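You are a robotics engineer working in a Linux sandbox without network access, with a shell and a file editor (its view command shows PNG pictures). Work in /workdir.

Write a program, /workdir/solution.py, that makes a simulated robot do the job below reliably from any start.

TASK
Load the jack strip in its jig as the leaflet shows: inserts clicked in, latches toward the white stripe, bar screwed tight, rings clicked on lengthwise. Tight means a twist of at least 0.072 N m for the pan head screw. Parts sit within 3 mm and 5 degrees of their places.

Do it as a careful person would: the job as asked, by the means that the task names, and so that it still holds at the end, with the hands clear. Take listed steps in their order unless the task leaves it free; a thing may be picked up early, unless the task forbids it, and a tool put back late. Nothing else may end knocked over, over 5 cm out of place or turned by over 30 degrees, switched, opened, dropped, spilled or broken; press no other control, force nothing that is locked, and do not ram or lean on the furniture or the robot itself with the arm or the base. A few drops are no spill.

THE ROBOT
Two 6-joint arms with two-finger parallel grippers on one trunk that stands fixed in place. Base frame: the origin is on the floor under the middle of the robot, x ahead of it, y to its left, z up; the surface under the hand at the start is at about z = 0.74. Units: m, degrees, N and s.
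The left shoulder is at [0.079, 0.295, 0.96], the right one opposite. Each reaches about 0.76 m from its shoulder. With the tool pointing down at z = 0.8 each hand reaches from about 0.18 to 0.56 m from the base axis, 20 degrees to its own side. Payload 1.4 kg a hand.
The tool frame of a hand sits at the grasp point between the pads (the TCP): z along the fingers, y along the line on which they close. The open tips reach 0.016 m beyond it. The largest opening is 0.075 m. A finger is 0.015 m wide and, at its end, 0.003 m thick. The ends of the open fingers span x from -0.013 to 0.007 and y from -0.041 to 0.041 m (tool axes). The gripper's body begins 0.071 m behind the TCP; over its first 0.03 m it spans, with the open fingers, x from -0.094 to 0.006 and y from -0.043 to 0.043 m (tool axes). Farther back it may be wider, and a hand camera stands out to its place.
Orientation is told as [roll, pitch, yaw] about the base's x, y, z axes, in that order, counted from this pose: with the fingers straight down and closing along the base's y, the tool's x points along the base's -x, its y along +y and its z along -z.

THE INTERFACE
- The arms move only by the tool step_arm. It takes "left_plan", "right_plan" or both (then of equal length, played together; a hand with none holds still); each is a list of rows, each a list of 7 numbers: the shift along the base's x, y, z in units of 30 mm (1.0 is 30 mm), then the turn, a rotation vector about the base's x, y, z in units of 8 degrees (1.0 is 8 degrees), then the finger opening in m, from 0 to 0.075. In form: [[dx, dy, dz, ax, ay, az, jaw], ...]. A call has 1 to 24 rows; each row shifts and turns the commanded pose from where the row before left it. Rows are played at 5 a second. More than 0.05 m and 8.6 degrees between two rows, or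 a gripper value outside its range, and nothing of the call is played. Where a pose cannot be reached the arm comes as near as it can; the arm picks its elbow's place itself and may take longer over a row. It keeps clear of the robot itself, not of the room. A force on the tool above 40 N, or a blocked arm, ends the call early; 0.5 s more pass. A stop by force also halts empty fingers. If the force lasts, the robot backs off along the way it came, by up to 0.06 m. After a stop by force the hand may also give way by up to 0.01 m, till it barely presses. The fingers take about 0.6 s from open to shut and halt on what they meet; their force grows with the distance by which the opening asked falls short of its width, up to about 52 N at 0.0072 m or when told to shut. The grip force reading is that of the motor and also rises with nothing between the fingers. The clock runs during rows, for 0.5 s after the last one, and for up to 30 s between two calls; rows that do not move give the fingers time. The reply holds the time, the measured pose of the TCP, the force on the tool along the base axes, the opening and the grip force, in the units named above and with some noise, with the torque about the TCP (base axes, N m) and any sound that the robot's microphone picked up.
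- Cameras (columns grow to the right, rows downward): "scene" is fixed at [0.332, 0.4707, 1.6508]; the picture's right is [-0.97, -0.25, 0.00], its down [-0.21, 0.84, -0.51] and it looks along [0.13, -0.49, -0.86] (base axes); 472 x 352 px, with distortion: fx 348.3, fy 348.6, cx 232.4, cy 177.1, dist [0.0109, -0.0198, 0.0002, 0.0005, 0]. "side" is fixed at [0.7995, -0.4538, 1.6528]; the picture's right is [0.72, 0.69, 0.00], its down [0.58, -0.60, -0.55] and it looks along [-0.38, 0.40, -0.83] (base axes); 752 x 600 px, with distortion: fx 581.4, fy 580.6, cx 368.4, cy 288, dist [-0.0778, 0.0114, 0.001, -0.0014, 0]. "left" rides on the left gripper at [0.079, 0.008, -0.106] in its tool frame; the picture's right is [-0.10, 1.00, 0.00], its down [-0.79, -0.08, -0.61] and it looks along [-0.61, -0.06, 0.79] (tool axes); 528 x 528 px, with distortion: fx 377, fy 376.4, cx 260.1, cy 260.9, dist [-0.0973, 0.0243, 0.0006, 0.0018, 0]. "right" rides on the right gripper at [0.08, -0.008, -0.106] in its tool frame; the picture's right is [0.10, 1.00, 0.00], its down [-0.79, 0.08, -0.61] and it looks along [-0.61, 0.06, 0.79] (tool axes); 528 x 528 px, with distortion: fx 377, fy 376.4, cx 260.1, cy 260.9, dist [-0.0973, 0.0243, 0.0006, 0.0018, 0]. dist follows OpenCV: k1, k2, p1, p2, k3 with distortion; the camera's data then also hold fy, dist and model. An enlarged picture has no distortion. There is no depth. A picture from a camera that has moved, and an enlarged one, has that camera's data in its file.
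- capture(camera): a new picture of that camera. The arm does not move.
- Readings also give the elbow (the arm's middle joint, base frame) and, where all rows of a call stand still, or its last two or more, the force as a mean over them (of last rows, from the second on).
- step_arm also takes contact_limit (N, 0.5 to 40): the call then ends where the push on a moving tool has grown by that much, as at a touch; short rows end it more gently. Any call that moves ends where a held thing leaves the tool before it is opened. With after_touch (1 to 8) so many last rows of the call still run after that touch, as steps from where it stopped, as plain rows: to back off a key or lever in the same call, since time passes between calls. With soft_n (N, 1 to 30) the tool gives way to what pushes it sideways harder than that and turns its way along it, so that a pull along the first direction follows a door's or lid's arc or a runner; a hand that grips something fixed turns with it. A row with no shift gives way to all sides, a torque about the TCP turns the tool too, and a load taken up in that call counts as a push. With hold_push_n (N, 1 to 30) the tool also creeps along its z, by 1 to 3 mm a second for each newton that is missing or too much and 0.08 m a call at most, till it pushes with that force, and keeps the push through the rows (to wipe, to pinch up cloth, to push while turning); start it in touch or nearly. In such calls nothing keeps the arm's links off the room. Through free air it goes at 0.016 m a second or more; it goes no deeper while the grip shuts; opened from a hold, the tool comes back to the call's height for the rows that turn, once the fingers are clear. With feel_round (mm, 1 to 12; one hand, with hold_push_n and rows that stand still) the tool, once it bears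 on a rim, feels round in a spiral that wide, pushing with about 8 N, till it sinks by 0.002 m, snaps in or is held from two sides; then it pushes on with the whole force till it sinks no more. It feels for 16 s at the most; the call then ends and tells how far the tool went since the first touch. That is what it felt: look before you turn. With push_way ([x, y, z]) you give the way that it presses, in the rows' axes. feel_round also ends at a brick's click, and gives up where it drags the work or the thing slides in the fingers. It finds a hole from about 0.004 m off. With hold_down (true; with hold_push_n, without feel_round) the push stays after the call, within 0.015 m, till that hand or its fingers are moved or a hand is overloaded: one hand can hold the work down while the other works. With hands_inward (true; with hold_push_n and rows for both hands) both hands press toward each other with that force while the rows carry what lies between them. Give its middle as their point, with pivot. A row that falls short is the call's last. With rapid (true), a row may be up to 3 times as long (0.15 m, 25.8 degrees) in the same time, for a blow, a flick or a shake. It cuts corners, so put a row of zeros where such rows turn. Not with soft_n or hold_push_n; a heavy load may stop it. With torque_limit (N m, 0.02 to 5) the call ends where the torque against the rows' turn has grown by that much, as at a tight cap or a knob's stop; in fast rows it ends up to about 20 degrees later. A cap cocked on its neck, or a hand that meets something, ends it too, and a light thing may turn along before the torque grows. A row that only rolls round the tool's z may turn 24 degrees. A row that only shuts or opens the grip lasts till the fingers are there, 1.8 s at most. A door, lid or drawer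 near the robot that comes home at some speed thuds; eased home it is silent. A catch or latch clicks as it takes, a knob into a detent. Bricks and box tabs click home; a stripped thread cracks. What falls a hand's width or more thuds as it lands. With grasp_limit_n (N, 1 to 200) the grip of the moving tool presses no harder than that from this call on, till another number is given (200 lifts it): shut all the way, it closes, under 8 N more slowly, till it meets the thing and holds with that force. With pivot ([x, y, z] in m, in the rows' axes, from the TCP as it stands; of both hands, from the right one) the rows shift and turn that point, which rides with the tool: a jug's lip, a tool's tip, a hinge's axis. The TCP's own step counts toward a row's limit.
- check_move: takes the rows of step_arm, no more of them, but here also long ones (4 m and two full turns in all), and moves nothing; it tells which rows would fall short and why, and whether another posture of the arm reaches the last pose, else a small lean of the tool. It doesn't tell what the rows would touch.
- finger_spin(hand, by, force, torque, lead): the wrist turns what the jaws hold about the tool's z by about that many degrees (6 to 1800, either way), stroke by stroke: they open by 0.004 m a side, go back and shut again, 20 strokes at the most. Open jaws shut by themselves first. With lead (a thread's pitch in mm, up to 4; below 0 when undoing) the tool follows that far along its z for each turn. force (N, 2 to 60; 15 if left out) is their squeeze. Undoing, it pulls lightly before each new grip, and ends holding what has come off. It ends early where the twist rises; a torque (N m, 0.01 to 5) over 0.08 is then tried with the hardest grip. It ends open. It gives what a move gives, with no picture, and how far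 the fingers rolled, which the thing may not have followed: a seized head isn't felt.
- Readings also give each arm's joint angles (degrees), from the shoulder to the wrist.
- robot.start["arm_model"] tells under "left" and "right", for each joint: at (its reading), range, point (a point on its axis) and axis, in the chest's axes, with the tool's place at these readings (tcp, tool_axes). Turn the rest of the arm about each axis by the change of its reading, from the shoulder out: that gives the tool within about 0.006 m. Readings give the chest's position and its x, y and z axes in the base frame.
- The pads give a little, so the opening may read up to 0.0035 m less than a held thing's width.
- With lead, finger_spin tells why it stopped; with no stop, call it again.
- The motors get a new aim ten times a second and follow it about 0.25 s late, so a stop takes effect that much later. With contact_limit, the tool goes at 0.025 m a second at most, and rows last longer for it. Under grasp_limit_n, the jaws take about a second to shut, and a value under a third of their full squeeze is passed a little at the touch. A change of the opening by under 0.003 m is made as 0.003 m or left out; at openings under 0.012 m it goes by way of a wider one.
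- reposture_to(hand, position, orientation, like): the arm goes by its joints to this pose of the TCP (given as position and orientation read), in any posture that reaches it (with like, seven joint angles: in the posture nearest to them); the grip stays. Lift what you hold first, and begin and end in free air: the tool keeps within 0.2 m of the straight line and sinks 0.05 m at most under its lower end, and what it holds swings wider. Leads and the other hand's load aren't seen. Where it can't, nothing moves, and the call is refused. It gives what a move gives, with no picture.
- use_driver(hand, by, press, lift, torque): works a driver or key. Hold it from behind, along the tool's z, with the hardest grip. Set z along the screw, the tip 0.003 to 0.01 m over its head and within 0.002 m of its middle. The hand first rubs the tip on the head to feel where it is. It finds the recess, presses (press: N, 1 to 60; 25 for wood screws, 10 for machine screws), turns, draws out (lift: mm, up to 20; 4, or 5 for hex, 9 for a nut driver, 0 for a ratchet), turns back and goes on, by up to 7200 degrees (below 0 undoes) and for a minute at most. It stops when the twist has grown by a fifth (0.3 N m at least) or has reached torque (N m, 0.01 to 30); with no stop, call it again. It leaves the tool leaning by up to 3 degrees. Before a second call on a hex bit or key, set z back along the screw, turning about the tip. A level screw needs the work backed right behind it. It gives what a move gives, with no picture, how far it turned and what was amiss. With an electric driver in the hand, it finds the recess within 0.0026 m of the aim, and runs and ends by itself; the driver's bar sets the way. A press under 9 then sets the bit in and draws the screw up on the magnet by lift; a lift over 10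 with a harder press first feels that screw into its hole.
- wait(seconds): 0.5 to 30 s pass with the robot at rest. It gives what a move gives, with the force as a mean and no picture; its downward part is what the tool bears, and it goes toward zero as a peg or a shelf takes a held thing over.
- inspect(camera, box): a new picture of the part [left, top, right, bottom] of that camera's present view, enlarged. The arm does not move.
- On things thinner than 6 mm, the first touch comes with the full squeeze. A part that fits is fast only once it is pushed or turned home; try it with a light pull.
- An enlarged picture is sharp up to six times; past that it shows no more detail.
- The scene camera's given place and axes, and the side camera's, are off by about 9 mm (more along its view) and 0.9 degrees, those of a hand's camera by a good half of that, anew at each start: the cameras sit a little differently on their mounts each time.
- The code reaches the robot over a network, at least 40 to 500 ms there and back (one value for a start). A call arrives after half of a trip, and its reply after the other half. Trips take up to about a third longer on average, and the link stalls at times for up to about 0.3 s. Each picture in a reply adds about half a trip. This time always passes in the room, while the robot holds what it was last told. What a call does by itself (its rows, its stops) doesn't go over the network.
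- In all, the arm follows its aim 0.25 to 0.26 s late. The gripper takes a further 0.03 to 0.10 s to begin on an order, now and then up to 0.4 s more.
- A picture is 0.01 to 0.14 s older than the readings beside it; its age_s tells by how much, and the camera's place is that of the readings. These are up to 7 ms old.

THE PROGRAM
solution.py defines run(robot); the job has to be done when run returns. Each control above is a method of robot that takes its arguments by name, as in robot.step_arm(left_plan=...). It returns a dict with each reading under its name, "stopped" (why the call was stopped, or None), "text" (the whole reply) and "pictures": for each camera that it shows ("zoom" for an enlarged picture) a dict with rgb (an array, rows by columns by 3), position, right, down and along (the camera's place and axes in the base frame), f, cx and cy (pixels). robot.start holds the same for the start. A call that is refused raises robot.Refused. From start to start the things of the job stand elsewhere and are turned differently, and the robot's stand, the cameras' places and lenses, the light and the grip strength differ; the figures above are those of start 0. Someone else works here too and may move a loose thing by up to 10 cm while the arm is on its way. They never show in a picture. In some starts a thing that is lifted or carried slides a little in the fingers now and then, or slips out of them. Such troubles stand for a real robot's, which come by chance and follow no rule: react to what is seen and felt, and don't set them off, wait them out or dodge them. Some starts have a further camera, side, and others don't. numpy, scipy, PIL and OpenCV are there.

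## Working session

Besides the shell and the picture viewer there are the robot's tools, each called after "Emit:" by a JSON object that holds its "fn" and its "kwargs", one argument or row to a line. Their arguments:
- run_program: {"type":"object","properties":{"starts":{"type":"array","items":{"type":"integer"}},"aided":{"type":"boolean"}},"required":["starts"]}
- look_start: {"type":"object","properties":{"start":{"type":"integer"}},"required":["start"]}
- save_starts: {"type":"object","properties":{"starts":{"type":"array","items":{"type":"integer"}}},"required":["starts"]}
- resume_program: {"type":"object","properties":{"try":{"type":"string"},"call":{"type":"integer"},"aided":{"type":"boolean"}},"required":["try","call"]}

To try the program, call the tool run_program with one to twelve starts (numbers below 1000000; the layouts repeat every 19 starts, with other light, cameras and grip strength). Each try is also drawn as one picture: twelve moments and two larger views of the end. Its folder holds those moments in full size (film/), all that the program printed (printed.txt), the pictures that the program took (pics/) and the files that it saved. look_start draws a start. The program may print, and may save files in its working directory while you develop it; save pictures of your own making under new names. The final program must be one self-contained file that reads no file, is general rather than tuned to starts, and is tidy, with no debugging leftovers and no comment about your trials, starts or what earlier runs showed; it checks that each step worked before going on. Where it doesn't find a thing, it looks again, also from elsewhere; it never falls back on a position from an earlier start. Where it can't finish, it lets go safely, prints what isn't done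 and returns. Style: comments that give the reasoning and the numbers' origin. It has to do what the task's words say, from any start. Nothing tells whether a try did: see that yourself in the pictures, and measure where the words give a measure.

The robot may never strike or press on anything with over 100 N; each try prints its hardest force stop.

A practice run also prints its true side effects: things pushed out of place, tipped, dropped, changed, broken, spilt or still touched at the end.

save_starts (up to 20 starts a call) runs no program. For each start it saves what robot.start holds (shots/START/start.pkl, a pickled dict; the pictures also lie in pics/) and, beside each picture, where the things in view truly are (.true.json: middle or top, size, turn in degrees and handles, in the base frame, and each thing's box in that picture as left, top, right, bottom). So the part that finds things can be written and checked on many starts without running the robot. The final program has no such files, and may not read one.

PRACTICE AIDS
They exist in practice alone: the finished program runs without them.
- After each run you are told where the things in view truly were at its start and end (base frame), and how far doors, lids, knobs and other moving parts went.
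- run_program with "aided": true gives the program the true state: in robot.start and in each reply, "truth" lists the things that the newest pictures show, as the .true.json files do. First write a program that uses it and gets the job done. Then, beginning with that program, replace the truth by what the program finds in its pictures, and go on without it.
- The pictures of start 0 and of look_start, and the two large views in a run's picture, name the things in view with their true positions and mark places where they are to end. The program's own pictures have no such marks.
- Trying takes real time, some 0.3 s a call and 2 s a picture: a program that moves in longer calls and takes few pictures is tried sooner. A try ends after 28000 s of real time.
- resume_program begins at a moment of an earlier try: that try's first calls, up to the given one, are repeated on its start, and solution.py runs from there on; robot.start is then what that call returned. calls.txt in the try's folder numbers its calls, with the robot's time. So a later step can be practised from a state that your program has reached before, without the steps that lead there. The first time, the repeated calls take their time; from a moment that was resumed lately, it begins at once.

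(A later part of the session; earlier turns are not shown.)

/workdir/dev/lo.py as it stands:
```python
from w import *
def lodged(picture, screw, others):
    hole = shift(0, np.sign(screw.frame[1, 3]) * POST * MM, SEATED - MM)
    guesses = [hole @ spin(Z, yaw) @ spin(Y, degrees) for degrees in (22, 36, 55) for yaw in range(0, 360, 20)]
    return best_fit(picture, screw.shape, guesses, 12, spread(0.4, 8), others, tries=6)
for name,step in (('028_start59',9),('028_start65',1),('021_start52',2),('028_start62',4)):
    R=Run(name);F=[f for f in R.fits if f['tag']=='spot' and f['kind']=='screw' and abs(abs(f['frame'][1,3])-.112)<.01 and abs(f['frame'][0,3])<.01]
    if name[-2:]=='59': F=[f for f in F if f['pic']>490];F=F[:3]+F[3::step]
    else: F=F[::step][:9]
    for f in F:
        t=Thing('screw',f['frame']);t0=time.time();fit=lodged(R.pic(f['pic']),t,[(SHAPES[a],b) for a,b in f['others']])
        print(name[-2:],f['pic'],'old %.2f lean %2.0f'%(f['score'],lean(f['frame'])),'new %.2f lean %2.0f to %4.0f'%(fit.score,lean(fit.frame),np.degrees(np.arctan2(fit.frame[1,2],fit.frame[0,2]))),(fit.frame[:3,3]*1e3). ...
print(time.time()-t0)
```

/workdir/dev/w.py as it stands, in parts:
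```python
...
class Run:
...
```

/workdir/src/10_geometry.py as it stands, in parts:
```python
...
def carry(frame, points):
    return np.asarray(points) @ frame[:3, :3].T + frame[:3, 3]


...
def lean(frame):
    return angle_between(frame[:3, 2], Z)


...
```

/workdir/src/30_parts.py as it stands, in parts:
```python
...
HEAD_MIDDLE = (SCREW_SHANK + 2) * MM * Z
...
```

```bash
cd /workdir && ls; cat dev/l.sh; ls -d */028* runs/028* 2>/dev/null | head -20; cat src/40_vision.py | sed -n 1,190p
```

```text
build.py
dev
e.py
ed.py
mont.py
old
pics
runs
shots
solution.py
src
start0
tr.py
#!/bin/bash
# l.sh run from to [grep]
awk -v a=$2 -v b=$3 '{c=substr($2,2)+0} c>=a&&c<=b' /workdir/runs/$1/log.txt | grep -E "${4:-.}" | sed -E "s/'stopped in.*//; s/np.float64//g; s/ +/ /g; s/^ ?[0-9.]+ //" | cut -c1-${W:-220}
runs/028_start59
runs/028_start59
runs/028_start60
runs/028_start60
runs/028_start61
runs/028_start61
runs/028_start62
runs/028_start62
runs/028_start63
runs/028_start63
runs/028_start64
runs/028_start64
runs/028_start65
runs/028_start65
runs/028_start66
runs/028_start66
runs/028_start67
runs/028_start67
runs/028_start68
runs/028_start68
# ---------------------------------------------------------------------------
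# Fitting shapes to pictures by their edges
# ---------------------------------------------------------------------------

def tones(rgb):
    """Log brightness and two log colour ratios: differences in them survive a change of light."""
    r, g, b = np.moveaxis(np.log(np.asarray(rgb, np.float32) + 20), -1, 0)   # 20 tames dark grain
    return np.stack([(r + g + b) / 3, r - g, (r + g) / 2 - b], -1).astype(np.float32)


PAINT_TONES = tones(list(COLOURS.values()))


class Picture:
    """A picture without distortion, its camera's frame, and the (shape, frame) of what blocks its view."""

    def __init__(self, data, camera, blinds=()):
        self.rgb, self.f = data["rgb"], data["f"]
        self.centre = np.array([data["cx"], data["cy"]])
        self.size = np.array(self.rgb.shape[1::-1])
        self.tones = tones(cv2.GaussianBlur(self.rgb.astype(np.float32), (0, 0), 0.7))
        self.camera, self.blinds = camera, list(blinds)

    @property
    def eye(self):
        return self.camera[:3, 3]

    def pixels(self, points):
        seen = carry(inverse(self.camera), points)
        return seen[..., :2] / np.maximum(seen[..., 2:], 1e-3) * self.f + self.centre

    def span(self, point, length):
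        """How many pixels a length covers at a point."""
        return length * self.f / np.linalg.norm(point - self.eye)

    def holds(self, pixels):
        return (pixels > 3).all(-1) & (pixels < self.size - 4).all(-1)

    def rays(self, pixels):
        flat = (np.asarray(pixels, float) - self.centre) / self.f
        return unit(np.concatenate([flat, np.ones_like(flat[..., :1])], -1)) @ self.camera[:3, :3].T

    def places(self, pixels, height):
        """Where the rays through pixels cross a level plane."""
        rays = self.rays(pixels)
        return self.eye + rays * (height - self.eye[2]) / np.minimum(rays[..., 2:], -1e-3)

    def sample(self, pixels):
        return cv2.remap(self.tones, pixels.astype(np.float32), None, cv2.INTER_LINEAR,
                         borderMode=cv2.BORDER_REPLICATE)


def cast_all(things, origin, rays):
    """Distance, paint and normal where rays first meet any of the (shape, frame) things."""
    distance, paint, normal = np.full(len(rays), 9.0), np.zeros(len(rays), int), np.zeros((len(rays), 3))
    for shape, frame in things:
        d, p, n = shape.cast(carry(inverse(frame), origin), rays @ frame[:3, :3])
        first = d < distance
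        distance[first], paint[first], normal[first] = d[first], p[first], n[first]
    return distance, paint, normal


class Outline:
    """Points on those edges of a shape that a picture should show, given what else is in view."""

    def __init__(self, picture, shape, frame, others=(), spacing=5.0):
        ends = picture.pixels(carry(frame, shape.edges))
        counts = np.minimum(np.linalg.norm(ends[:, 1] - ends[:, 0], axis=1) / spacing + 0.6, 600).astype(int)
        edge = np.repeat(np.arange(len(counts)), counts)
        share = (np.arange(len(edge)) - (np.cumsum(counts) - counts)[edge] + 0.5) / counts[edge]
        points = shape.edges[edge, 0] + share[:, None] * (shape.edges[edge, 1] - shape.edges[edge, 0])
        seen = carry(frame, points)
        pixels = picture.pixels(seen)
        inside = picture.holds(pixels)
        edge, points, seen, pixels = edge[inside], points[inside], seen[inside], pixels[inside]
        ahead = seen + 1e-4 * unit(shape.edges[edge, 1] - shape.edges[edge, 0]) @ frame[:3, :3].T
        across = unit(picture.pixels(ahead) - pixels)[:, ::-1] * (1, -1)
        # One ray at the point tells whether it is hidden, one to each side what meets there.
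        rays = picture.rays(np.vstack([pixels, pixels - 0.4 * across, pixels + 0.4 * across]))
        distance, paint, normal = cast_all([(shape, frame), *others, *picture.blinds], picture.eye, rays)
        distance, paint, normal = distance.reshape(3, -1), paint.reshape(3, -1), normal.reshape(3, -1, 3)
        border = paint[1] != paint[2]
        crease = (normal[1] * normal[2]).sum(1) < 0.8
        keep = (distance[0] > np.linalg.norm(seen - picture.eye, axis=1) - 0.1 * MM) & (border | crease)
        keep &= (paint != PAINTS.index("unknown")).all(0)
        self.points, self.pixels, self.across = points[keep], pixels[keep], across[keep]
        # A mirroring face may be lighter or darker than its neighbour, but is hardly ever the same.
        shiny, white, steel, table = ((paint[1:, keep] == PAINTS.index(name)).any(0)
                                      for name in ("shiny", "white", "steel", "table"))
        self.border = border[keep] | shiny
        self.either_way = shiny | (table & (white | steel))   # in shadow these two are darker than the table
        self.edge = edge[keep]  #DEV
        self.change = unit(PAINT_TONES[paint[2, keep]] - PAINT_TONES[paint[1, keep]])

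    def evidence(self, slopes, chosen=slice(None)):
        """From 0 to 1: how much colour slopes across the outline (chosen points x places x 3) look like it."""
        strength = np.linalg.norm(slopes, axis=-1)
        agreement = np.einsum("npc,nc->np", slopes, self.change[chosen]) / (strength + 1e-6)
        # A crease shows only as the light happens to fall, so it counts less than a change of colour.
        weight = np.where(self.border[chosen, None], np.clip(0.25 + 1.25 * agreement, 0, 1),
                          0.5 * (slopes[..., 0] / (strength + 1e-6)) ** 2)
        return np.maximum(weight, self.either_way[chosen, None]) * strength / (strength + 0.12)

    def profiles(self, picture, reach):
        """Offsets in pixels across the outline, and the evidence for an edge at each."""
        offsets = np.arange(-reach - 1, reach + 1.01, 0.5)
        line = self.pixels[:, None] + offsets[:, None] * self.across[:, None]
        along = (self.across[:, ::-1] * (1, -1))[:, None]
        values = sum(picture.sample(line + k * along) for k in (-1.5, 0, 1.5)) / 3
        slopes = values[:, 4:] - values[:, :-4]
        # Only the crest of a slope is an edge: without this a strong edge would be several pixels wide.
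        strength = np.linalg.norm(slopes, axis=-1)
        crest = strength / (cv2.dilate(strength, np.ones((1, 7), np.uint8)) + 1e-6)
        return offsets[2:-2], self.evidence(slopes) * crest ** 6


class Fit:
    """The frame near a guess at which a shape's edges lie on those of a picture.

    loose holds the guess's standard deviations along and about the world's axes, or is their
    covariance. score is the mean evidence on the colour borders, weight the inverse covariance
    that the picture alone gives.
    """

    def __init__(self, picture, shape, guess, loose, others=(), reaches=(10, 4), start=None):
        self.frame = guess if start is None else start
        self.score, self.weight = 0.0, np.zeros((6, 6))
        for reach in reaches:
            self.outline = Outline(picture, shape, self.frame, others)
            if self.outline.border.sum() < 8:
                self.score = 0.0
                return
            self._settle(picture, guess, np.linalg.inv(loose if loose.ndim == 2 else np.diag(loose ** 2)), reach)

    def _settle(self, picture, guess, prior, reach):
        outline = self.outline
        offsets, evidence = outline.profiles(picture, reach)
        # Each point is drawn to the edges near it; "near" narrows from round to round.
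        for width in np.geomspace(reach / 2, 0.7, 12):
            now = ((picture.pixels(carry(self.frame, outline.points)) - outline.pixels) * outline.across).sum(1)
            nearness = np.exp(-0.5 * ((offsets - now[:, None]) / width) ** 2)
            pull = evidence ** 2 * nearness
            total = pull.sum(1) + 1e-9
            miss = pull @ offsets / total - now
            trust = total / (total + 0.3)
            seen = carry(inverse(picture.camera) @ self.frame, outline.points)
            slope = np.c_[outline.across, -(outline.across * seen[:, :2]).sum(1) / seen[:, 2]]
            slope = slope * (picture.f / seen[:, 2:]) @ picture.camera[:3, :3].T
            jacobian = np.c_[slope, np.cross(outline.points @ self.frame[:3, :3].T, slope)]
            # Neighbouring points err together, so each counts as if it were good to 3 widths only.
            weighted = jacobian.T * trust / (3 * width) ** 2
            self.weight = weighted @ jacobian
            step = np.linalg.solve(self.weight + prior, weighted @ miss + prior @ gap(guess, self.frame))
            self.frame = stepped(self.frame, step)
        support = (evidence * np.exp(-0.5 * ((offsets - now[:, None]) / 1.2) ** 2)).max(1)
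        self.score = support[outline.border].mean()


def slide(picture, shape, guess, reach, others=()):
    """The guess moved across the line of sight, by up to reach pixels, to where it matches best."""
    outline = Outline(picture, shape, guess, others, spacing=8.0)
    chosen = np.flatnonzero(outline.border)
    if len(chosen) < 8:
        return guess, 0.0
    chosen = chosen[np.linspace(0, len(chosen) - 1, min(len(chosen), 250)).astype(int)]
    stride = max(1.5, reach / 16)
    steps = np.arange(-(reach // stride), reach // stride + 1) * stride
    moves = np.array(list(itertools.product(steps, steps)))
    soft = cv2.GaussianBlur(picture.tones, (0, 0), 0.5 * stride)
    places = outline.pixels[chosen, None] + moves
    side = stride * outline.across[chosen, None]
    before, after = (cv2.remap(soft, (places + k * side).astype(np.float32), None, cv2.INTER_LINEAR,
                               borderMode=cv2.BORDER_REPLICATE) for k in (-1, 1))
    scores = outline.evidence(after - before, chosen).mean(0)
    middle = outline.pixels[chosen].mean(0)
    old, new = picture.rays([middle, middle + moves[scores.argmax()]])
    distance = np.linalg.norm(carry(guess, outline.points[chosen].mean(0)) - picture.eye)
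    return shift(*(new - old) * distance) @ guess, scores.max()


def best_fit(picture, shape, guesses, reach, loose, others=(), tries=3):
    """The best fit near any of several rough guesses, each up to reach pixels off."""
    slid = sorted((slide(picture, shape, guess, reach, others) for guess in guesses), key=lambda pair: -pair[1])
    fits = [Fit(picture, shape, slide(picture, shape, guess, 16, others)[0], loose, others, (16, 8, 4))
            for guess, _ in slid[:tries]]
    return max(fits, key=lambda fit: fit.score)
```

```bash
cd /workdir && sed -n 1,60p src/30_parts.py; grep -n "screw" src/30_parts.py; grep -n "class Thing" -A28 src/*.py; cat src/95_run.py src/00_head.py; cat dev/e21.py
```

```text
# ---------------------------------------------------------------------------
# The parts. All sizes were measured by fitting these shapes to close-up
# pictures; the ports' pitch sets the scale.
# ---------------------------------------------------------------------------

# The leaflet: the colour for each of the ports 1 to 10, and the order in which they go in.
LOADING = ("blue", "yellow", "white", "blue", "green", "red", "blue", "white", "yellow", "green")
INSERT_ORDER = ("blue", "red", "yellow", "green", "white")

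COUNTS = {"bar": 1, "screw": 2, "ring": 2, **{colour: LOADING.count(colour) for colour in LOADING}}
HOLDERS = {"ring holder": ("ring", 5.3), "screw holder": ("screw", 5.5)}   # what stands in it, and how deep

PITCH = 19.5
PORTS = [(4.5 - port) * PITCH for port in range(10)]
POST = 112.0            # from the strip's middle to each screw
POCKET_FLOOR = 35.3     # the bar rests this high above the plate
NEST = 7.2              # the strip lies loose in its jig, this deep
NOSE = 7.4              # an insert enters its port this deep
INSERT_TOPS = {"blue": 29.35, "yellow": 29.35, "red": 29.35, "green": 31.5, "white": 19.45}
BAR_HEIGHT, BAR_TAB = 10.8, 3.0
RING_HOLE = 50.0        # from the bar's middle to each ring
SCREW_HEAD, SCREW_SHANK = 4.1, 9.85
RECESS = 2.87           # the radius of the recess in a screw's head
HEAD_MIDDLE = (SCREW_SHANK + 2) * MM * Z
THREAD = 34.0           # a screw's tip meets the thread this high above the plate
RING_PEG = 7.0
FINGERTIP = 12.8        # beyond the tool's origin, as pictures show it
PAD = 16.0              # the pads touch this far beyond it, as the robot's description says
WIDE_OPEN = 0.075

# The port numbers as pen strokes, in tenths of a millimetre to the right and upward.
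DIGITS = {
    "1": "-17,20 1,29 0,-27 | -17,-27 17,-27",
    "2": "-18,20 -9,28 6,28 14,19 11,6 -15,-17 -21,-27 16,-28",
    "3": "-18,20 -6,29 11,26 15,10 -3,0 16,-10 13,-26 -7,-30 -19,-19",
    "4": "9,-29 10,29 3,28 -24,-14 20,-15",
    "5": "13,28 -16,28 -18,2 3,7 16,-2 13,-23 -5,-29 -20,-19",
    "6": "13,23 2,29 -13,24 -20,0 -13,-25 1,-30 14,-23 15,-2 2,5 -16,-2",
    "7": "-20,29 17,28 -2,-5 -9,-29",
    "8": "-6,-1 -19,17 -9,29 10,28 16,15 6,5 -19,-7 -15,-27 8,-30 18,-15 5,4",
    "9": "-17,-22 -5,-30 11,-24 18,1 11,25 -4,29 -18,21 -16,-3 7,-6 12,10",
    "0": "-2,29 -14,23 -17,-2 -13,-24 1,-30 13,-22 16,0 13,22 3,29",
}


def port_numbers():
    """Without its numbers the strip looks the same when shifted by one port."""
    corner, step = np.array([-22.0, -100.0]), 0.05
    mask = np.zeros((220, 4000), np.uint8)
    for port, y in enumerate(PORTS):
        number = str(port + 1)
        for place, digit in enumerate(number):
            middle = np.array([-16.75, y - 5.0 * (place - (len(number) - 1) / 2)])
            for stroke in DIGITS[digit].split("|"):
                right, up = np.array([point.split(",") for point in stroke.split()], float).T / 10
                cells = (np.c_[up, -right] + middle - corner) / step
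                cv2.polylines(mask, [cells[:, ::-1].round().astype(np.int32)], False, 1, int(1.2 / step))
    return Lettering(mask, corner, step)


10:COUNTS = {"bar": 1, "screw": 2, "ring": 2, **{colour: LOADING.count(colour) for colour in LOADING}}
11:HOLDERS = {"ring holder": ("ring", 5.3), "screw holder": ("screw", 5.5)}   # what stands in it, and how deep
15:POST = 112.0            # from the strip's middle to each screw
23:RECESS = 2.87           # the radius of the recess in a screw's head
25:THREAD = 34.0           # a screw's tip meets the thread this high above the plate
140:def make_screw():
175:SHAPES.update({"jig": make_jig(), "plate": make_plate(), "bar": make_bar(), "ring": make_ring(), "screw": make_screw(),
176:               "ring holder": make_holder(18.4, 9, 10, 14), "screw holder": make_holder(17, 11, 15.5, 17),
src/60_ground.py:5:class Thing:
src/60_ground.py-6-    def __init__(self, kind, frame):
src/60_ground.py-7-        self.kind, self.shape, self.frame = kind, SHAPES[kind], frame
src/60_ground.py-8-        self.base = None      # the strip or holder that it sits in
src/60_ground.py-9-        self.sure = 0.0       # evidence that an insert's latch is on the side that its frame says
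src/60_ground.py-10-        self.askew = False    # it leans on something
src/60_ground.py-11-        self.done = False
src/60_ground.py-12-
src/60_ground.py-13-    def __iter__(self):
src/60_ground.py-14-        return iter((self.shape, self.frame))
src/60_ground.py-15-
src/60_ground.py-16-    @property
src/60_ground.py-17-    def middle(self):
src/60_ground.py-18-        return carry(self.frame, self.shape.middle)
src/60_ground.py-19-
src/60_ground.py-20-
src/60_ground.py-21-class Ground:
src/60_ground.py-22-    """The height of what stands on the bench, in cells of a millimetre."""
src/60_ground.py-23-
src/60_ground.py-24-    CORNER, CELLS = np.array([-0.35, -0.6]), (650, 1200)
src/60_ground.py-25-
src/60_ground.py-26-    def __init__(self, things, clutter=None):
src/60_ground.py-27-        self.heights = np.full(self.CELLS, TABLE, np.float32)
src/60_ground.py-28-        if clutter is not None:
src/60_ground.py-29-            self.heights[clutter] += 32 * MM   # as thick as a screwdriver's handle
src/60_ground.py-30-        pieces = [carry(frame, piece.points) for shape, frame in things for piece in shape.pieces]
src/60_ground.py-31-        known = np.full(self.CELLS, TABLE, np.float32)
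src/60_ground.py-32-        for corners in sorted(pieces, key=lambda corners: corners[:, 2].max()):
src/60_ground.py-33-            cv2.fillConvexPoly(known, cv2.convexHull(np.stack(self.cells(corners)[::-1], -1)), corners[:, 2].max())
def run(robot):
    robot = Recorder(robot)  #DEV
    job = Job(robot)
    undone = [step.name for step in leaflet()] + ["the last check that the strip lies in its jig"]
    try:
        job.calibrate()
        job.survey()
        for step in leaflet():
            job.install(step)
            undone.pop(0)
        job.reseat_strip()
        undone.pop(0)
    except Exception as trouble:   # whatever it was, the hands have to let go and get clear
        print(trouble)
        import traceback; traceback.print_exc(file=__import__('sys').stdout)  #DEV
    robot.save()  #DEV
    job.stand_down()
    robot.save()  #DEV
    print("Not done: " + ", ".join(undone) if undone else "All done.")
"""Loads the jack strip as its leaflet shows: ten inserts, the bar, two screws, two rings.

The holes forgive about a millimetre, while the arms' readings are off by several. So everything is
measured by the hand cameras, by fitting the edges of each part's shape to enlarged pictures:

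1. Each arm is calibrated on its own fingers and on the strip.
2. Both cameras sweep the bench for the parts and for what is in the way.
3. For each part a hand and a grip are chosen; a part that lies badly is set down and gripped anew.
4. The part is lined up over its place in pictures that show both, lowered, and pushed till it clicks.
   The screws are turned by the fingers till they resist and their heads no longer follow.

Each step is checked by sight, sound or grip, and is tried again if it did not work.
"""

import contextlib
import copy
import itertools

import cv2
import numpy as np
from scipy.optimize import least_squares
from scipy.spatial import ConvexHull
from scipy.spatial.transform import Rotation

def run(robot):
    robot = Recorder(robot); job = Job(robot)
    S = leaflet()
    def step(name): return next(s for s in S if s.name.endswith(name))
    def spoil(s, dx, dy, dz, roll):
        log('STEP spoil', s, dx, dy, dz, roll)
        post = shift(0, s * POST * MM); arm, yaws = job.stroke_yaws(post)
        tool = over(post, crosswise(yaws), RIM - 10 * MM)
        job.travel(arm, shift(z=HOVER) @ tool, jaw=0.045); arm.settle(tool, 1.5); arm.grip(0, rest=3)
        arm.settle(shift(z=11 * MM) @ tool, 2)
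        arm.settle(shift(dx * MM, dy * MM, 11 * MM) @ spin(Y, roll) @ tool, 1.5)
        arm.settle(shift(dx * MM, dy * MM, dz * MM) @ spin(Y, roll) @ tool, 1.5, 2)
        job.let_go(arm, ROOMY)
        log('STEP spoiled')
    def fix(n):
        try: print(n, job.reseat_strip())
        except Trouble as t: print(n, t); raise
    try:
        job.calibrate(); job.survey()
        print('seated:', job.reseat_strip())
        spoil(1, -4, 0, 7, 0); print(1, job.reseat_strip())
        job.install(step('port 1'))
        spoil(-1, 0, -4, 7, 0); print(2, job.reseat_strip())
        spoil(-1, -6, 0, 4, 10)
        job.fetch(job.choose('blue'), step('port 4').seat, False); job.recover()
        job.install(step('port 4'))
        job.install(step('bar'))
        job.install(step('left screw'))
        spoil(1, -3, 3, 7, 0); print(3, job.reseat_strip())
        job.install(step('right screw'))
    except Exception as trouble:
        import traceback; traceback.print_exc(file=__import__('sys').stdout)
    robot.save(); job.stand_down(); robot.save()
```

```bash
cd /workdir/dev && grep -nE "STEP .*screw|TROUBLE" ../runs/028_start59/log.txt | cut -c1-150 | head -30; echo; grep -nE "STEP .*screw|TROUBLE" ../runs/028_start65/log.txt | cut -c1-150 | head; echo; W=170 ./l.sh 028_start65 585 660 'over|HOP|RELEASED|spot|NECK|RESULT|TROUBLE|held'; echo;  W=170 ./l.sh 028_start59 1095 1160 'over|HOP|RELEASED|spot|NECK|RESULT|TROUBLE|held'; sed -n 140,150p ../src/30_parts.py
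```

```text
757: 870.1 c465 TROUBLE it is no longer where it was seen
776: 896.5 c477 TROUBLE no hand can get a grip on it
1118:1249.3 c684 STEP the left screw 0
1605:1894.7 c1049 STEP the right screw 0
2502:3099.8 c1733 TROUBLE it does not get tight
2503:3099.8 c1733 STEP the right screw 1
3346:4304.5 c2376 TROUBLE it does not get tight
3347:4304.5 c2376 STEP the right screw 2
4156:5464.4 c2982 TROUBLE it does not get tight
4157:5464.4 c2982 STEP the right screw 3
5494:7357.7 c3973 TROUBLE it does not get tight
5495:7357.7 c3973 STEP the right screw 4
5585:7504.1 c4037 TROUBLE it fell out of its hole
5586:7504.1 c4037 STEP the right screw 5
5603:7530.9 c4049 TROUBLE no hand can get a grip on it
5604:7530.9 c4049 STEP the right screw 6
5702:7730.7 c4115 TROUBLE no hand can get a grip on it
5703:7730.7 c4115 STEP the right screw 7
5786:7853.0 c4166 TROUBLE no hand can get a grip on it
5787:7853.0 c4166 STEP the right screw 8
5888:8093.8 c4233 TROUBLE no hand can get a grip on it
5889:8093.8 c4233 STEP the right screw 9
5984:8255.2 c4290 TROUBLE it is no longer where it was seen

922: 968.0 c553 STEP the left screw 0
1111:1204.8 c697 TROUBLE it fell out of its hole
1112:1204.8 c697 STEP the left screw 1
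1301:1494.9 c819 TROUBLE it missed its hole
1302:1494.9 c819 STEP the left screw 2
1371:1555.9 c863 TROUBLE it missed its hole
1372:1555.9 c863 STEP the left screw 3
1879:2225.3 c1230 STEP the right screw 0
1901:2295.6 c1247 TROUBLE it is no longer where it was seen
1902:2295.6 c1247 STEP the right screw 1

c587 fit held p343 screw [ -0.9 112.7 47.3 0. 0.2 14.9] 0.54 [-0. -0. 0. -0.04 -0.06 0.18] [ 1.11 -2.74 21.99]
c590 fit held p346 screw [ 0.2 111.9 44.3 -0.1 0.1 14.7] 0.57 [ 0.44 0.07 -0.68 -0.17 -0.03 0.28] [ 1.55 -2.68 21.31]
c593 fit held p349 screw [ -2.6 114.1 37.3 0. 0.3 14.7] 0.58 [ 0.06 0.03 -0.14 -0.15 -0.19 0.38] [ 1.62 -2.65 21.17]
c596 fit held p352 screw [ 2.9 110.8 47.8 -0.3 0.1 14.4] 0.57 [-0.24 0.06 0.48 -0.5 0.03 0.52] [ 1.37 -2.6 21.64]
c599 fit held p355 screw [ -3.1 113.5 37. 0.1 0.7 14.7] 0.57 [ 0.3 0.02 -0.54 -0.01 -0.24 0.33] [ 1.67 -2.58 21.1 ]
c602 fit held p358 screw [ -1.2 111.8 40.6 0. 0.1 14.4] 0.59 [-0.06 -0.01 0.12 -0.14 -0.06 0.5 ] [ 1.61 -2.58 21.22]
c605 fit held p361 screw [ 0.8 111.6 42.4 -0.2 0.1 14.5] 0.59 [-0.07 0.08 0.17 -0.49 -0.03 0.46] [ 1.53 -2.5 21.39]
c608 over [-0.05 -0.32 2.13 -0.14 0.27 0.06]
c615 fit spot p366 screw [ -0.8 114.3 34.5 -13.1 -7.4 15. ] 0.29 [ -0.79 2.26 0.52 -11.99 -9.01 0.13]
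c619 fit spot p369 screw [ -2.1 115.5 32.7 -1. 5. 15. ] 0.25 [-2.12 3.47 -1.3 -1.66 4.77 0. ]
c623 fit spot p372 screw [ -1.3 114.8 35.4 -10.9 -7.4 14.9] 0.29 [-1.32 2.78 1.35 -9.84 -8.76 -0.05]
c627 fit spot p375 screw [ -3.4 115.9 30.7 -10.4 4.6 15.1] 0.35 [ -3.42 3.86 -3.33 -10.85 3.19 0.12]
c627 RELEASED screw [ -3.42 3.86 -3.33 -10.85 3.19 0.12]
c632 fit spot p378 screw [ -7.3 113.6 29.3 -22.5 12. 14. ] 0.23 [ -3.86 -2.25 -1.35 -12.98 5.66 -1.04]
c633 NECK 40.52
c642 RESULT turned
c646 RESULT turned
c654 RESULT turned

c1095 fit held p464 screw [ -1. -109.4 42. 0.1 -1.1 -91.6] 0.62 [ 0.35 0.06 -0.59 0.96 0.1 1.6 ] [ 7.35 0.48 22.09]
c1098 fit held p467 screw [ 0.5 -111.5 45.2 0. -1.2 -90.5] 0.62 [-0.28 -0.06 0.5 0.39 0.05 0.65] [ 7.07 0.42 22.58]
c1101 fit held p470 screw [ -1.1 -111.4 36.9 -0.1 -0.8 -90. ] 0.58 [-0.49 -0.05 0.62 0.11 -0.4 0.25] [ 6.58 0.37 23.21]
c1104 fit held p473 screw [ -1.4 -110.5 43.2 -0.1 -0.5 -90.3] 0.61 [ 0.47 0.05 -0.68 0.33 0.32 0.44] [ 7.05 0.42 22.53]
c1107 fit held p476 screw [ -3. -108.8 42.4 0.1 -1. -92. ] 0.60 [ 0.2 0.03 -0.33 1.04 0.09 1.78] [ 7.26 0.46 22.2 ]
c1110 over [-0.87 0.92 8.36 -0.54 -0.45 0.13]
c1125 over [ 2.9 -1.8 0.77 -0.18 -0.13 0.05]
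c1132 fit spot p494 screw [ -3.8 -111.1 30. 1.6 -15.4 -89.7] 0.29 [ -3.83 0.94 -4. -8.81 -10.81 -0.15]
c1138 fit spot p497 screw [ -1. -116.3 33.1 19. 1.4 -89.5] 0.32 [ -1.04 -4.28 -0.95 13.02 -11.19 -0.18]
c1142 fit spot p500 screw [ -0.3 -115.3 34.5 20.2 0.9 -89.3] 0.32 [ -0.28 -3.3 0.48 13.43 -12.33 -0.12]
c1146 fit spot p503 screw [ -0.1 -116. 31.6 20.9 -0.3 -89.1] 0.33 [ -0.09 -3.98 -2.43 13.07 -13.52 0.07]
c1146 RELEASED screw [ -0.09 -3.98 -2.43 13.07 -13.52 0.07]
c1151 fit spot p506 screw [ -0.6 -115.4 31. 36.4 5.9 -86.8] 0.28 [-0.55 0.58 -0.56 13.81 -6.09 1.3 ]
c1152 NECK 41.42
def make_screw():
    """Origin: the tip."""
    neck, top = SCREW_SHANK, SCREW_SHANK + SCREW_HEAD
    return Shape([Piece(lathe([(4.56, neck), (4.56, top - 1.1), (3.65, top)], 20), "shiny"),
                  Piece(lathe([(RECESS, neck + 1), (RECESS, top + 0.01)], 20), "recess"),
                  Piece(lathe([(2.5, 1), (2.5, neck + 1)]), "shiny"),
                  Piece(lathe([(1.75, 0), (2.1, 1)]), "shiny")])


def make_holder(half_width, thickness, height, foot):
    """A wooden block on a foot with two brackets. Origin: middle of its top; y along it."""
```

```bash
cd /workdir/dev && for r in ../runs/02[5-8]_start*; do awk -v r=$(basename $r) '/STEP/{s=($0~/screw/)} s&&/ over /{sub(/.* over /,""); o=o " |" $0} s&&/HOP/{o=o " H"} /RELEASED screw/{sub(/.*RELEASED screw/,""); print r, o, " => ", $0; o=""} /TROUBLE/{if(s&&o!=""){sub(/.*TROUBLE/,"");print r,o," => T",$0};o=""}' $r/log.txt; done | sed -E 's/\[ *([-0-9.]+) +([-0-9.]+) +([-0-9.]+) +([-0-9.]+) +([-0-9.]+) +[-0-9. ]+\]/(\1 \2 \3)/g' | cut -c1-230
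```

```text
027_start50  |(-0.02 1.22 2.01)  =>   (-0.2 0.26 -0.55)
027_start50  |(-0.26 1.59 -0.55)  =>   (-0.21 0.15 -1.08)
027_start56  |(0.07 -0.38 -0.01)  =>   (0.34 -0.32 -0.24)
027_start56  |(-0.13 0.99 0.69)  =>   (-0.06 -0.17 -1.12)
027_start58  |(-0.22 -0.04 0.46)  =>   (-0.34 -0.06 -0.83)
027_start58  |(-1.03 1.28 -0.02)  =>   (-0.4 0.29 -0.59)
028_start59  |(-0.01 0.85 0.15)  =>   (0. 0.62 -0.21)
028_start59  |(-0.87 0.92 8.36) |(2.9 -1.8 0.77)  =>   (-0.09 -3.98 -2.43)
028_start60  |(-0.17 -0.3 -0.)  =>   (-0.15 -0.24 -0.23)
028_start60  |(-0.41 0.67 0.39)  =>   (-0.29 0.65 -0.55)
028_start61  |(0.12 0.09 -0.18)  =>   (-0.07 0.53 -0.6)
028_start61  |(-0.47 0.88 -0.86)  =>   (-0.22 0.72 -0.25)
028_start62  |(-0.08 -0.04 0.44)  =>   (0.35 -0.36 0.02)
028_start62  |(-0.39 0.9 -0.46)  =>   (-0.34 0.82 -0.36)
028_start63  |(0.23 -0.73 0.5)  =>   (0.31 -0.34 -0.27)
028_start63  |(-0.31 0.74 -0.62)  =>   (-0.2 0.27 -0.74)
028_start64  |(0.66 -0.24 2.14)  =>   (-0.49 -0.76 0.)
028_start64  |(0.03 0.04 -0.98)  =>   (-0.21 0.19 -0.74)
028_start65  |(-0.05 -0.32 2.13)  =>   (-3.42 3.86 -3.33)
028_start65  |(-3.36 -2.07 5.6) |(-2.02 0.16 5.29) |(-1.85 -1.33 4.44) H |(-0.95 -1.19 5.1) H |(-1.66 -2. 4.37) H |(-0.48 -1.65 5.45) H |(0.12 -0.48 5.83) |(0.01 -1.06 5.64) |(-0.03 -1.16 5.62) |(-0.04 -1.28 5.54)  => T  it missed
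028_start65  |(0.02 -1.14 8.09) |(-2.26 -1.42 2.85) |(-2.23 -1.84 2.71) |(-1.91 -2.24 2.53) |(-2.11 -2.74 2.44)  => T  it missed its hole
028_start65  |(-3.18 -1.72 5.28) |(1.41 2.14 4.33) H |(1.34 1.67 4.33) H |(1.15 1.69 4.29) H |(0.09 1.62 4.3) H |(0.44 1.31 4.55) H |(0.31 1.4 4.24)  =>   (0.18 2.87 3.03)
028_start65  |(-0.18 -0.4 0.39)  =>   (-0.21 -0.07 0.07)
028_start66  |(-0.03 -0.21 0.26)  =>   (-0.08 -0.32 -0.02)
028_start66  |(-0.51 0.01 2.74)  =>   (-0.52 0.73 -0.43)
028_start67  |(-0.33 -0.9 2.43)  =>   (-0.21 0.04 -0.09)
028_start67  |(-0.27 1.21 1.61)  =>   (-0.16 0.42 -0.51)
028_start68  |(0.1 -0.27 1.57)  =>   (0.13 -0.19 0.1)
028_start68  |(-0.37 0.63 -0.66)  =>   (-0.1 0.41 -0.34)
028_start69  |(0.06 -0.23 1.36)  =>   (0.22 -0.37 -0.1)
028_start69  |(-0.12 1.02 -0.52)  =>   (-0.24 0.09 -0.99)
028_start70  |(0.26 -0.17 1.18)  =>   (0.23 -0.28 -0.09)
028_start70  |(-0.44 -1.55 0.9)  =>   (-0.19 0.22 -0.88)
```

```bash
cd /workdir/dev; W=200 ./l.sh 028_start65 603 616; echo; W=200 ./l.sh 028_start59 1107 1132 | grep -v reset; cat dm.py
```

```text
c603 mv l 1 [ 3.5 118. 62.8] lag [-0. -0.3 -0.1 -0. -0.2 -0.3] F [-4.4 0.9 -0.6] T [-0.04, -0.03, -0.01] jaw 7.90 43.90 
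c604 fit tie p359 strip [-0. 0.1 -0.3 0. -0. -0.1] 0.46 [ 0.1 0.06 -0.25]
c605 fit held p361 screw [ 0.8 111.6 42.4 -0.2 0.1 14.5] 0.59 [-0.07 0.08 0.17 -0.49 -0.03 0.46] [ 1.53 -2.5 21.39]
c605 miss [ 0.82 -0.39 0.06 -0.18 0.12 0.05]
c606 mv l 1 [ 3.4 117.8 63. ] lag [ 0.5 -0.6 -0.1 -0.1 -0.1 -0.3] F [-3.2 0.2 -0.6] T [0.0, -0.01, -0.04] jaw 7.90 44.20 
c607 mv l 5 [ 2.9 117.9 56.1] lag [-0.1 -0.5 1.9 -0.1 0.1 -0.4] F [-6.6 2.1 0.9] T [-0.02, 0.01, -0.01] jaw 7.90 43.20 
c608 fit tie p362 strip [ 0.1 -0.2 -0.3 0. -0. -0. ] 0.48 [ 0.18 -0.18 -0.27]
c608 miss [-0.05 -0.32 2.13 -0.14 0.27 0.06]
c608 over [-0.05 -0.32 2.13 -0.14 0.27 0.06]
c609 mv l 2 [ 2.6 117.7 54.5] lag [-0.1 -0.9 2.1 -0.2 -0. -0.3] F [ 7.2 -1.4 2.9] T [0.06, 0.01, -0.02] jaw 7.90 44.20 
c610 mv l 3 [ 2.5 117.9 54.8] lag [-0.2 -0.7 2.4 -0.2 0.1 -0.4] F [-0.8 -0.7 -0.1] T [0.03, 0.02, -0.01] jaw 21.10 0.10 
c611 mv l 1 [ 4.2 118.4 57.1] lag [ 1.4 -0.1 2. -0.3 -0.2 -0.2] F [-1.4 -0.9 0.8] T [-0.01, 0.01, 0.06] jaw 21.10 0.20 
c612 mv l 3 [ 2.9 117.9 75.3] lag [ 0.9 -0.2 -1.2 -0.2 0. -0.3] F [-3.8 1. -1.7] T [-0.03, -0.02, 0.0] jaw 21.10 0.10 
c613 mv l 0 [ 3.5 117.9 75.5] lag [ 0.6 -0.1 0.2 0. -0.2 0. ] F [ 0.1 -0.3 0.1] T [0.0, -0.01, 0.01] jaw 21.10 0.00 reset 
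c614 fit tie p364 strip [-0.6 0.3 1. -0.1 -0. 0. ] 0.47 [-0.63 0.36 0.75]
c615 fit spot p366 screw [ -0.8 114.3 34.5 -13.1 -7.4 15. ] 0.29 [ -0.79 2.26 0.52 -11.99 -9.01 0.13]
c615 travel left height 89.61
c616 mv l 28 [-37.7 114.4 144. ] lag [-0.9 -0.2 -1.4 -0.1 0.6 0.3] F [ 2.3 -0.7 -0.5] T [-0.04, 0.01, 0.07] jaw 21.10 0.00 

c1107 fit held p476 screw [ -3. -108.8 42.4 0.1 -1. -92. ] 0.60 [ 0.2 0.03 -0.33 1.04 0.09 1.78] [ 7.26 0.46 22.2 ]
c1107 miss [-3. 3.2 0.14 -0.57 -0.7 0.04]
c1108 mv l 1 [ -7.3 -102.8 59.5] lag [-0.8 2.6 -2.7 0.7 0.3 0.2] F [ 8.3 -6.7 -1.3] T [0.09, 0.02, 0.0] jaw 7.80 39.60 
c1109 mv l 4 [ -4.8 -104.9 60.7] lag [ 1.7 0.5 2.2 0.1 -0.3 0.2] F [ 2.3 -1.8 0.7] T [0.07, 0.02, 0.02] jaw 7.80 39.40 
c1110 fit tie p477 strip [-2.7 2.8 -5.4 0.1 0. -0. ] 0.68 [-2.76 2.71 -5.57]
c1110 miss [-0.87 0.92 8.36 -0.54 -0.45 0.13]
c1110 over [-0.87 0.92 8.36 -0.54 -0.45 0.13]
c1111 mv l 5 [ 0.1 -110. 81.1] lag [ 4.3 -2.5 4.5 -0.5 -0.9 0.1] F [-6.9 7.1 -0.9] T [-0.04, -0.1, 0.01] jaw 7.80 39.00 
c1112 fit tie p479 strip [ 5.3 -4.9 7.2 -0.2 -0. -0.1] 0.40 [ 5.12 -4.7 7.65]
c1112 miss [-1.62 -2.49 1.23 -0.83 -1.01 0.18]
c1113 mv l 1 [ -9.4 -99.8 66.6] lag [ 0.1 1.1 -2.1 0.4 0. 0.2] F [ 7.4 -6.6 -1.7] T [0.12, 0.05, 0.02] jaw 7.80 39.40 
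c1114 fit tie p481 strip [ 8.3 3.9 -0.1 -0. 0. 0. ] 0.17 [ 8.3 3.92 -0.04]
c1114 miss [-4.69 2.07 -2.7 -0.22 -0.24 0.29]
c1115 mv l 1 [ -4.9 -101.5 71.4] lag [ 2.1 -0.7 1.6 0. -0.3 0.4] F [-7.4 6.9 -0.2] T [-0.07, -0.1, 0.05] jaw 7.80 39.40 
c1116 fit tie p482 strip [ 1.5 2.5 -0.5 -0.2 -0. 0. ] 0.69 [ 1.49 2.62 -0.15]
c1116 miss [-2.19 -2.03 1.97 -0.64 -0.78 0.4 ]
c1117 mv l 1 [ -6. -102.2 69.7] lag [ 1.8 -0.4 0.8 0.2 -0.1 0.6] F [ 4.5 -3.8 0. ] T [0.04, 0.0, 0.06] jaw 7.80 39.20 
c1118 fit tie p484 strip [-3. 3.5 -5.1 0. 0. 0. ] 0.68 [-2.89 3.45 -5.19]
c1118 miss [ 1.03 -3.53 4.55 -0.46 -0.42 0.47]
c1119 mv l 2 [ -4.8 -101.9 70.1] lag [ 0.5 0.9 -0.7 0.5 0.1 0.6] F [ 8.5 -8.2 -0.5] T [0.03, 0.06, 0.03] jaw 7.80 38.40 
c1120 fit tie p486 strip [-2.7 2. -1.7 0.1 0. -0. ] 0.69 [-2.69 1.93 -2. ]
c1120 miss [ 1.57 -1.39 0.79 0.03 0.11 0.18]
c1121 mv l 2 [ -3.9 -101.8 69. ] lag [-0.5 2.2 -3.5 0.7 0.4 0.7] F [ 7.5 -6.8 0. ] T [0.08, 0.04, 0.03] jaw 7.80 39.40 
c1122 fit tie p488 strip [-0.4 0.3 1.7 0. 0. -0. ] 0.63 [-0.43 0.27 1.6 ]
c1122 miss [ 0.68 0.05 -2.28 0.09 0.22 0.21]
c1123 mv l 1 [ -3.5 -102.2 70. ] lag [-0.1 2. -2. 0.7 0.3 0.6] F [10.3 -8.7 -0.2] T [0.1, 0.05, 0.07] jaw 7.80 38.80 
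c1124 mv l 7 [ -3.6 -103.3 61.5] lag [-0.3 0.9 -0.8 0.5 0.2 0.6] F [ 8.7 -8. 1.7] T [0.13, 0.05, 0.05] jaw 7.80 39.50 
c1125 fit tie p490 strip [-2.2 0.3 -0.9 0. 0. -0.1] 0.68 [-2.33 0.32 -0.94]
c1125 miss [ 2.9 -1.8 0.77 -0.18 -0.13 0.05]
c1125 over [ 2.9 -1.8 0.77 -0.18 -0.13 0.05]
c1126 mv l 2 [ -1.3 -103.9 61.4] lag [-0.3 0.7 0.3 0.3 0. 0.6] F [-8.2 7.8 -1.2] T [-0.01, 0.01, 0.07] jaw 7.80 38.90 
c1127 mv l 3 [ -0.6 -104.5 62.4] lag [ 0.4 0.1 1.3 0.1 -0.2 0.3] F [-7.4 6.1 0.4] T [0.02, -0.03, 0.05] jaw 21.00 0.10 
c1128 mv l 1 [ -1.2 -104.2 61.9] lag [ 0.2 0.1 -1.2 0.2 -0.1 0.1] F [ 6.7 -5.7 -0.1] T [0.05, 0.02, 0.04] jaw 21.00 0.00 
c1129 mv l 5 [ 0.5 -104.6 86.4] lag [ 2. -0.5 -0.1 -0.1 -0.3 0. ] F [-7.7 6.9 -0.6] T [-0.07, -0.09, -0.01] jaw 21.00 0.10 
c1131 fit tie p492 strip [ 5.8 -4.8 1.8 0.2 -0. 0.4] 0.40 [ 6.56 -4.9 1.48]
c1132 fit spot p494 screw [ -3.8 -111.1 30. 1.6 -15.4 -89.7] 0.29 [ -3.83 0.94 -4. -8.81 -10.81 -0.15]
c1132 travel left height 88.50
from w import *
# dm.py run cols scale start:pic[:tag] ...
ims=[];k=float(sys.argv[3]);RR={}
for a in sys.argv[4:]:
    s,n,tag=(a+':').split(':')[:3];n=int(n);R=RR.get(s) or RR.setdefault(s,Run(sys.argv[1]+'_start'+s));F=[f for f in R.fits if f['pic']==n and f['tag']!='latch' and (not tag or f['tag']==tag)]
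    ims.append(overlay(R.pic(n,not F or F[0]['kind']!='fingers'),[(SHAPES[f['kind']],f['frame']) for f in F[-1:]],k,[(SHAPES[a],b) for f in F[-1:] for a,b in f['others']],spacing=4,text='%s p%d '%(s,n)+' '.join('%s %.2f'%(f['tag'],f['score']) for f in F)))
grid(ims,int(sys.argv[2]))
```

```bash
cd /workdir/dev && python3 dm.py 028 3 0.6 59:479 59:481 59:490 59:492 65:362 65:361
```

```text
(no output)
```

View /workdir/pics/m.png

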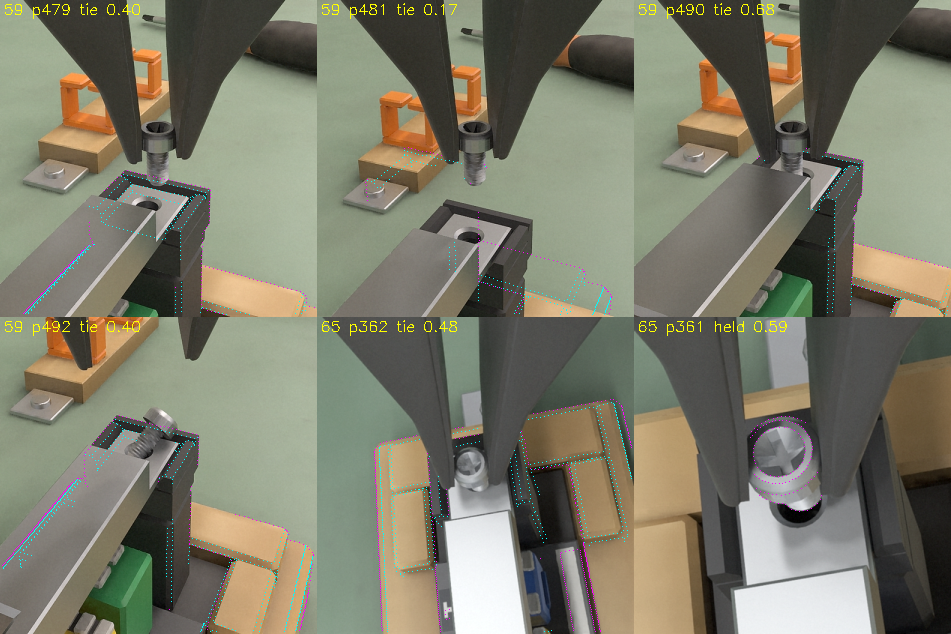

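```bash
cd /workdir/dev && cat > up.py <<'EOF'
from w import *
import glob
for d in sorted(glob.glob('../runs/02[78]_start*')):
    name=os.path.basename(d)
    if name=='028_start59': continue
    R=Run(name)
    for s in (1,-1):
        F=[f for f in R.fits if f['tag']=='spot' and f['kind']=='screw' and abs(s*f['frame'][1,3]-.112)<.01 and abs(f['frame'][0,3])<.01]
        if not F: continue
        a=np.array([(f['score'],lean(f['frame']),np.linalg.norm(carry(f['frame'],HEAD_MIDDLE)[:2]-(0,s*.112))*1e3,np.linalg.norm(f['frame'][:2,3]-(0,s*.112))*1e3) for f in F])
        ok=a[a[:,0]>.33]
        print(name,s,len(F),'first %.2f l%.0f h%.1f t%.1f |'%tuple(a[0]),'unseen',(a[:,0]<=.33).sum(),'score %.2f..%.2f'%(a[:,0].min(),a[:,0].max()),'max lean %.0f head %.1f tip %.1f'%tuple(ok[:,1:].max(0)))
EOF
python3 up.py; python3 lo.py
```

```text
027_start50 1 13 first 0.37 l1 h0.2 t0.3 | unseen 0 score 0.37..0.46 max lean 1 head 0.6 tip 0.7
027_start50 -1 12 first 0.52 l0 h0.2 t0.3 | unseen 0 score 0.44..0.52 max lean 1 head 0.6 tip 0.6
027_start56 1 11 first 0.50 l0 h0.5 t0.5 | unseen 0 score 0.43..0.52 max lean 1 head 0.6 tip 0.7
027_start56 -1 11 first 0.58 l0 h0.1 t0.2 | unseen 0 score 0.39..0.58 max lean 3 head 0.7 tip 1.2
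027_start58 1 14 first 0.61 l1 h0.3 t0.3 | unseen 0 score 0.46..0.61 max lean 1 head 0.6 tip 0.6
027_start58 -1 12 first 0.58 l0 h0.5 t0.5 | unseen 0 score 0.47..0.58 max lean 1 head 0.6 tip 0.6
028_start60 1 16 first 0.44 l0 h0.2 t0.3 | unseen 0 score 0.43..0.49 max lean 2 head 0.6 tip 0.9
028_start60 -1 11 first 0.51 l0 h0.8 t0.7 | unseen 0 score 0.39..0.51 max lean 1 head 0.8 tip 0.8
028_start61 1 16 first 0.62 l1 h0.7 t0.5 | unseen 0 score 0.43..0.62 max lean 1 head 0.7 tip 0.9
028_start61 -1 15 first 0.55 l1 h0.9 t0.8 | unseen 0 score 0.34..0.55 max lean 2 head 0.9 tip 1.1
028_start62 1 16 first 0.47 l0 h0.5 t0.5 | unseen 0 score 0.45..0.49 max lean 1 head 0.7 tip 0.9
028_start62 -1 11 first 0.52 l0 h1.0 t0.9 | unseen 0 score 0.46..0.52 max lean 1 head 1.0 tip 0.9
028_start63 1 12 first 0.49 l0 h0.4 t0.5 | unseen 0 score 0.44..0.50 max lean 1 head 1.3 tip 1.4
028_start63 -1 12 first 0.51 l0 h0.4 t0.3 | unseen 0 score 0.36..0.51 max lean 1 head 0.6 tip 0.6
028_start64 1 17 first 0.59 l0 h1.0 t0.9 | unseen 0 score 0.45..0.59 max lean 2 head 1.0 tip 1.0
028_start64 -1 13 first 0.54 l0 h0.3 t0.3 | unseen 0 score 0.36..0.54 max lean 3 head 0.7 tip 1.2
028_start65 1 18 first 0.29 l15 h5.4 t2.4 | unseen 6 score 0.23..0.46 max lean 11 head 6.7 tip 5.2
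028_start65 -1 13 first 0.67 l0 h0.3 t0.2 | unseen 0 score 0.40..0.67 max lean 1 head 0.6 tip 0.6
028_start66 1 16 first 0.46 l0 h0.4 t0.3 | unseen 0 score 0.43..0.51 max lean 2 head 0.6 tip 0.8
028_start66 -1 13 first 0.55 l1 h1.1 t0.9 | unseen 0 score 0.40..0.55 max lean 1 head 1.1 tip 0.9
028_start67 1 11 first 0.47 l0 h0.1 t0.2 | unseen 0 score 0.47..0.53 max lean 1 head 0.8 tip 0.9
028_start67 -1 12 first 0.52 l1 h0.6 t0.4 | unseen 0 score 0.34..0.52 max lean 1 head 0.6 tip 0.6
028_start68 1 14 first 0.48 l0 h0.3 t0.2 | unseen 0 score 0.45..0.52 max lean 1 head 0.9 tip 1.0
028_start68 -1 24 first 0.54 l1 h0.6 t0.4 | unseen 0 score 0.44..0.54 max lean 1 head 0.6 tip 0.6
028_start69 1 12 first 0.48 l0 h0.5 t0.4 | unseen 0 score 0.46..0.49 max lean 1 head 0.9 tip 0.9
028_start69 -1 12 first 0.49 l1 h0.2 t0.3 | unseen 0 score 0.42..0.49 max lean 1 head 0.7 tip 0.7
028_start70 1 14 first 0.48 l0 h0.4 t0.4 | unseen 0 score 0.42..0.49 max lean 1 head 1.3 tip 1.4
028_start70 -1 13 first 0.51 l0 h0.3 t0.3 | unseen 0 score 0.42..0.51 max lean 1 head 1.0 tip 1.0
59 494 old 0.29 lean 14 new 0.28 lean 55 to  100 [  -1.1 -112.7   37.6]
59 497 old 0.32 lean 17 new 0.54 lean 54 to -118 [   0.8 -110.7   37.8]
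59 500 old 0.32 lean 18 new 0.56 lean 54 to -117 [   1.3 -110.5   37. ]
59 503 old 0.33 lean 19 new 0.58 lean 55 to -117 [   1.4 -111.5   37.7]
59 538 old 0.29 lean 14 new 0.51 lean 27 to  -99 [   0.3 -110.2   36.2]
59 589 old 0.28 lean  2 new 0.44 lean 25 to -118 [   0.5 -111.    36.7]
59 640 old 0.29 lean 15 new 0.43 lean 23 to  -97 [   0.3 -110.8   36.6]
59 678 old 0.28 lean 17 new 0.40 lean 22 to -117 [   0.3 -111.    36.7]
59 735 old 0.23 lean 14 new 0.28 lean 39 to -143 [   1.3 -111.1   36.9]
59 789 old 0.23 lean  8 new 0.30 lean 37 to -143 [   0.9 -111.2   36.9]
59 843 old 0.23 lean  8 new 0.29 lean 38 to -142 [   1.3 -111.2   36.9]
59 897 old 0.23 lean 14 new 0.26 lean 22 to   39 [  -0.7 -112.    37.3]
59 951 old 0.23 lean 10 new 0.28 lean 39 to  -21 [  -1.4 -111.5   36.7]
65 366 old 0.29 lean 15 new 0.29 lean 34 to  117 [  0.2 111.2  37. ]
65 369 old 0.25 lean  5 new 0.41 lean 55 to  116 [  0.3 110.9  37.5]
65 372 old 0.29 lean 13 new 0.46 lean 59 to  113 [  0.7 110.3  36.6]
65 375 old 0.35 lean 11 new 0.45 lean 56 to  119 [  1.6 111.5  37.8]
65 378 old 0.23 lean 25 new 0.30 lean 51 to  116 [  0.4 111.2  36.8]
65 382 old 0.24 lean 17 new 0.36 lean 54 to   18 [ -2.1 111.7  37. ]
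65 388 old 0.23 lean 13 new 0.40 lean 55 to    2 [ -2.  112.   37.2]
65 538 old 0.43 lean  2 new 0.44 lean 35 to  -80 [ -0.2 112.9  37.5]
65 541 old 0.46 lean  2 new 0.42 lean 36 to  -81 [ -0.2 112.8  37.5]
52 354 old 0.21 lean  7 new 0.37 lean 61 to   -0 [ -2.2 111.8  36.1]
52 360 old 0.26 lean  9 new 0.30 lean 29 to  155 [  0.9 111.2  37.2]
52 396 old 0.45 lean  0 new 0.26 lean 26 to   17 [ -1.1 111.6  36.7]
52 402 old 0.46 lean  0 new 0.30 lean 24 to  -98 [  0.6 113.1  38.1]
52 408 old 0.45 lean  0 new 0.29 lean 22 to -102 [  0.4 112.2  37.5]
52 414 old 0.44 lean  1 new 0.27 lean 20 to -100 [  0.3 111.8  37.2]
52 420 old 0.45 lean  0 new 0.27 lean 20 to  -99 [  0.4 111.5  37. ]
52 447 old 0.38 lean  1 new 0.22 lean 37 to  -99 [  -0.6 -111.2   36.8]
52 453 old 0.37 lean  0 new 0.24 lean 23 to   99 [   0.3 -112.9   37.9]
62 281 old 0.47 lean  0 new 0.23 lean 24 to  121 [ -0.9 111.5  37.1]
62 296 old 0.46 lean  1 new 0.30 lean 23 to -100 [  0.4 112.7  37.8]
62 312 old 0.47 lean  1 new 0.31 lean 23 to -100 [  0.5 113.2  38.1]
62 330 old 0.48 lean  1 new 0.30 lean 23 to  -97 [  0.2 113.2  37.9]
62 378 old 0.52 lean  0 new 0.22 lean 55 to  139 [  -0.5 -112.5   37.7]
62 393 old 0.48 lean  0 new 0.27 lean 22 to   99 [   0.3 -112.4   37.4]
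62 409 old 0.48 lean  0 new 0.26 lean 24 to   99 [   0.4 -113.1   38. ]
0.9737198352813721
```

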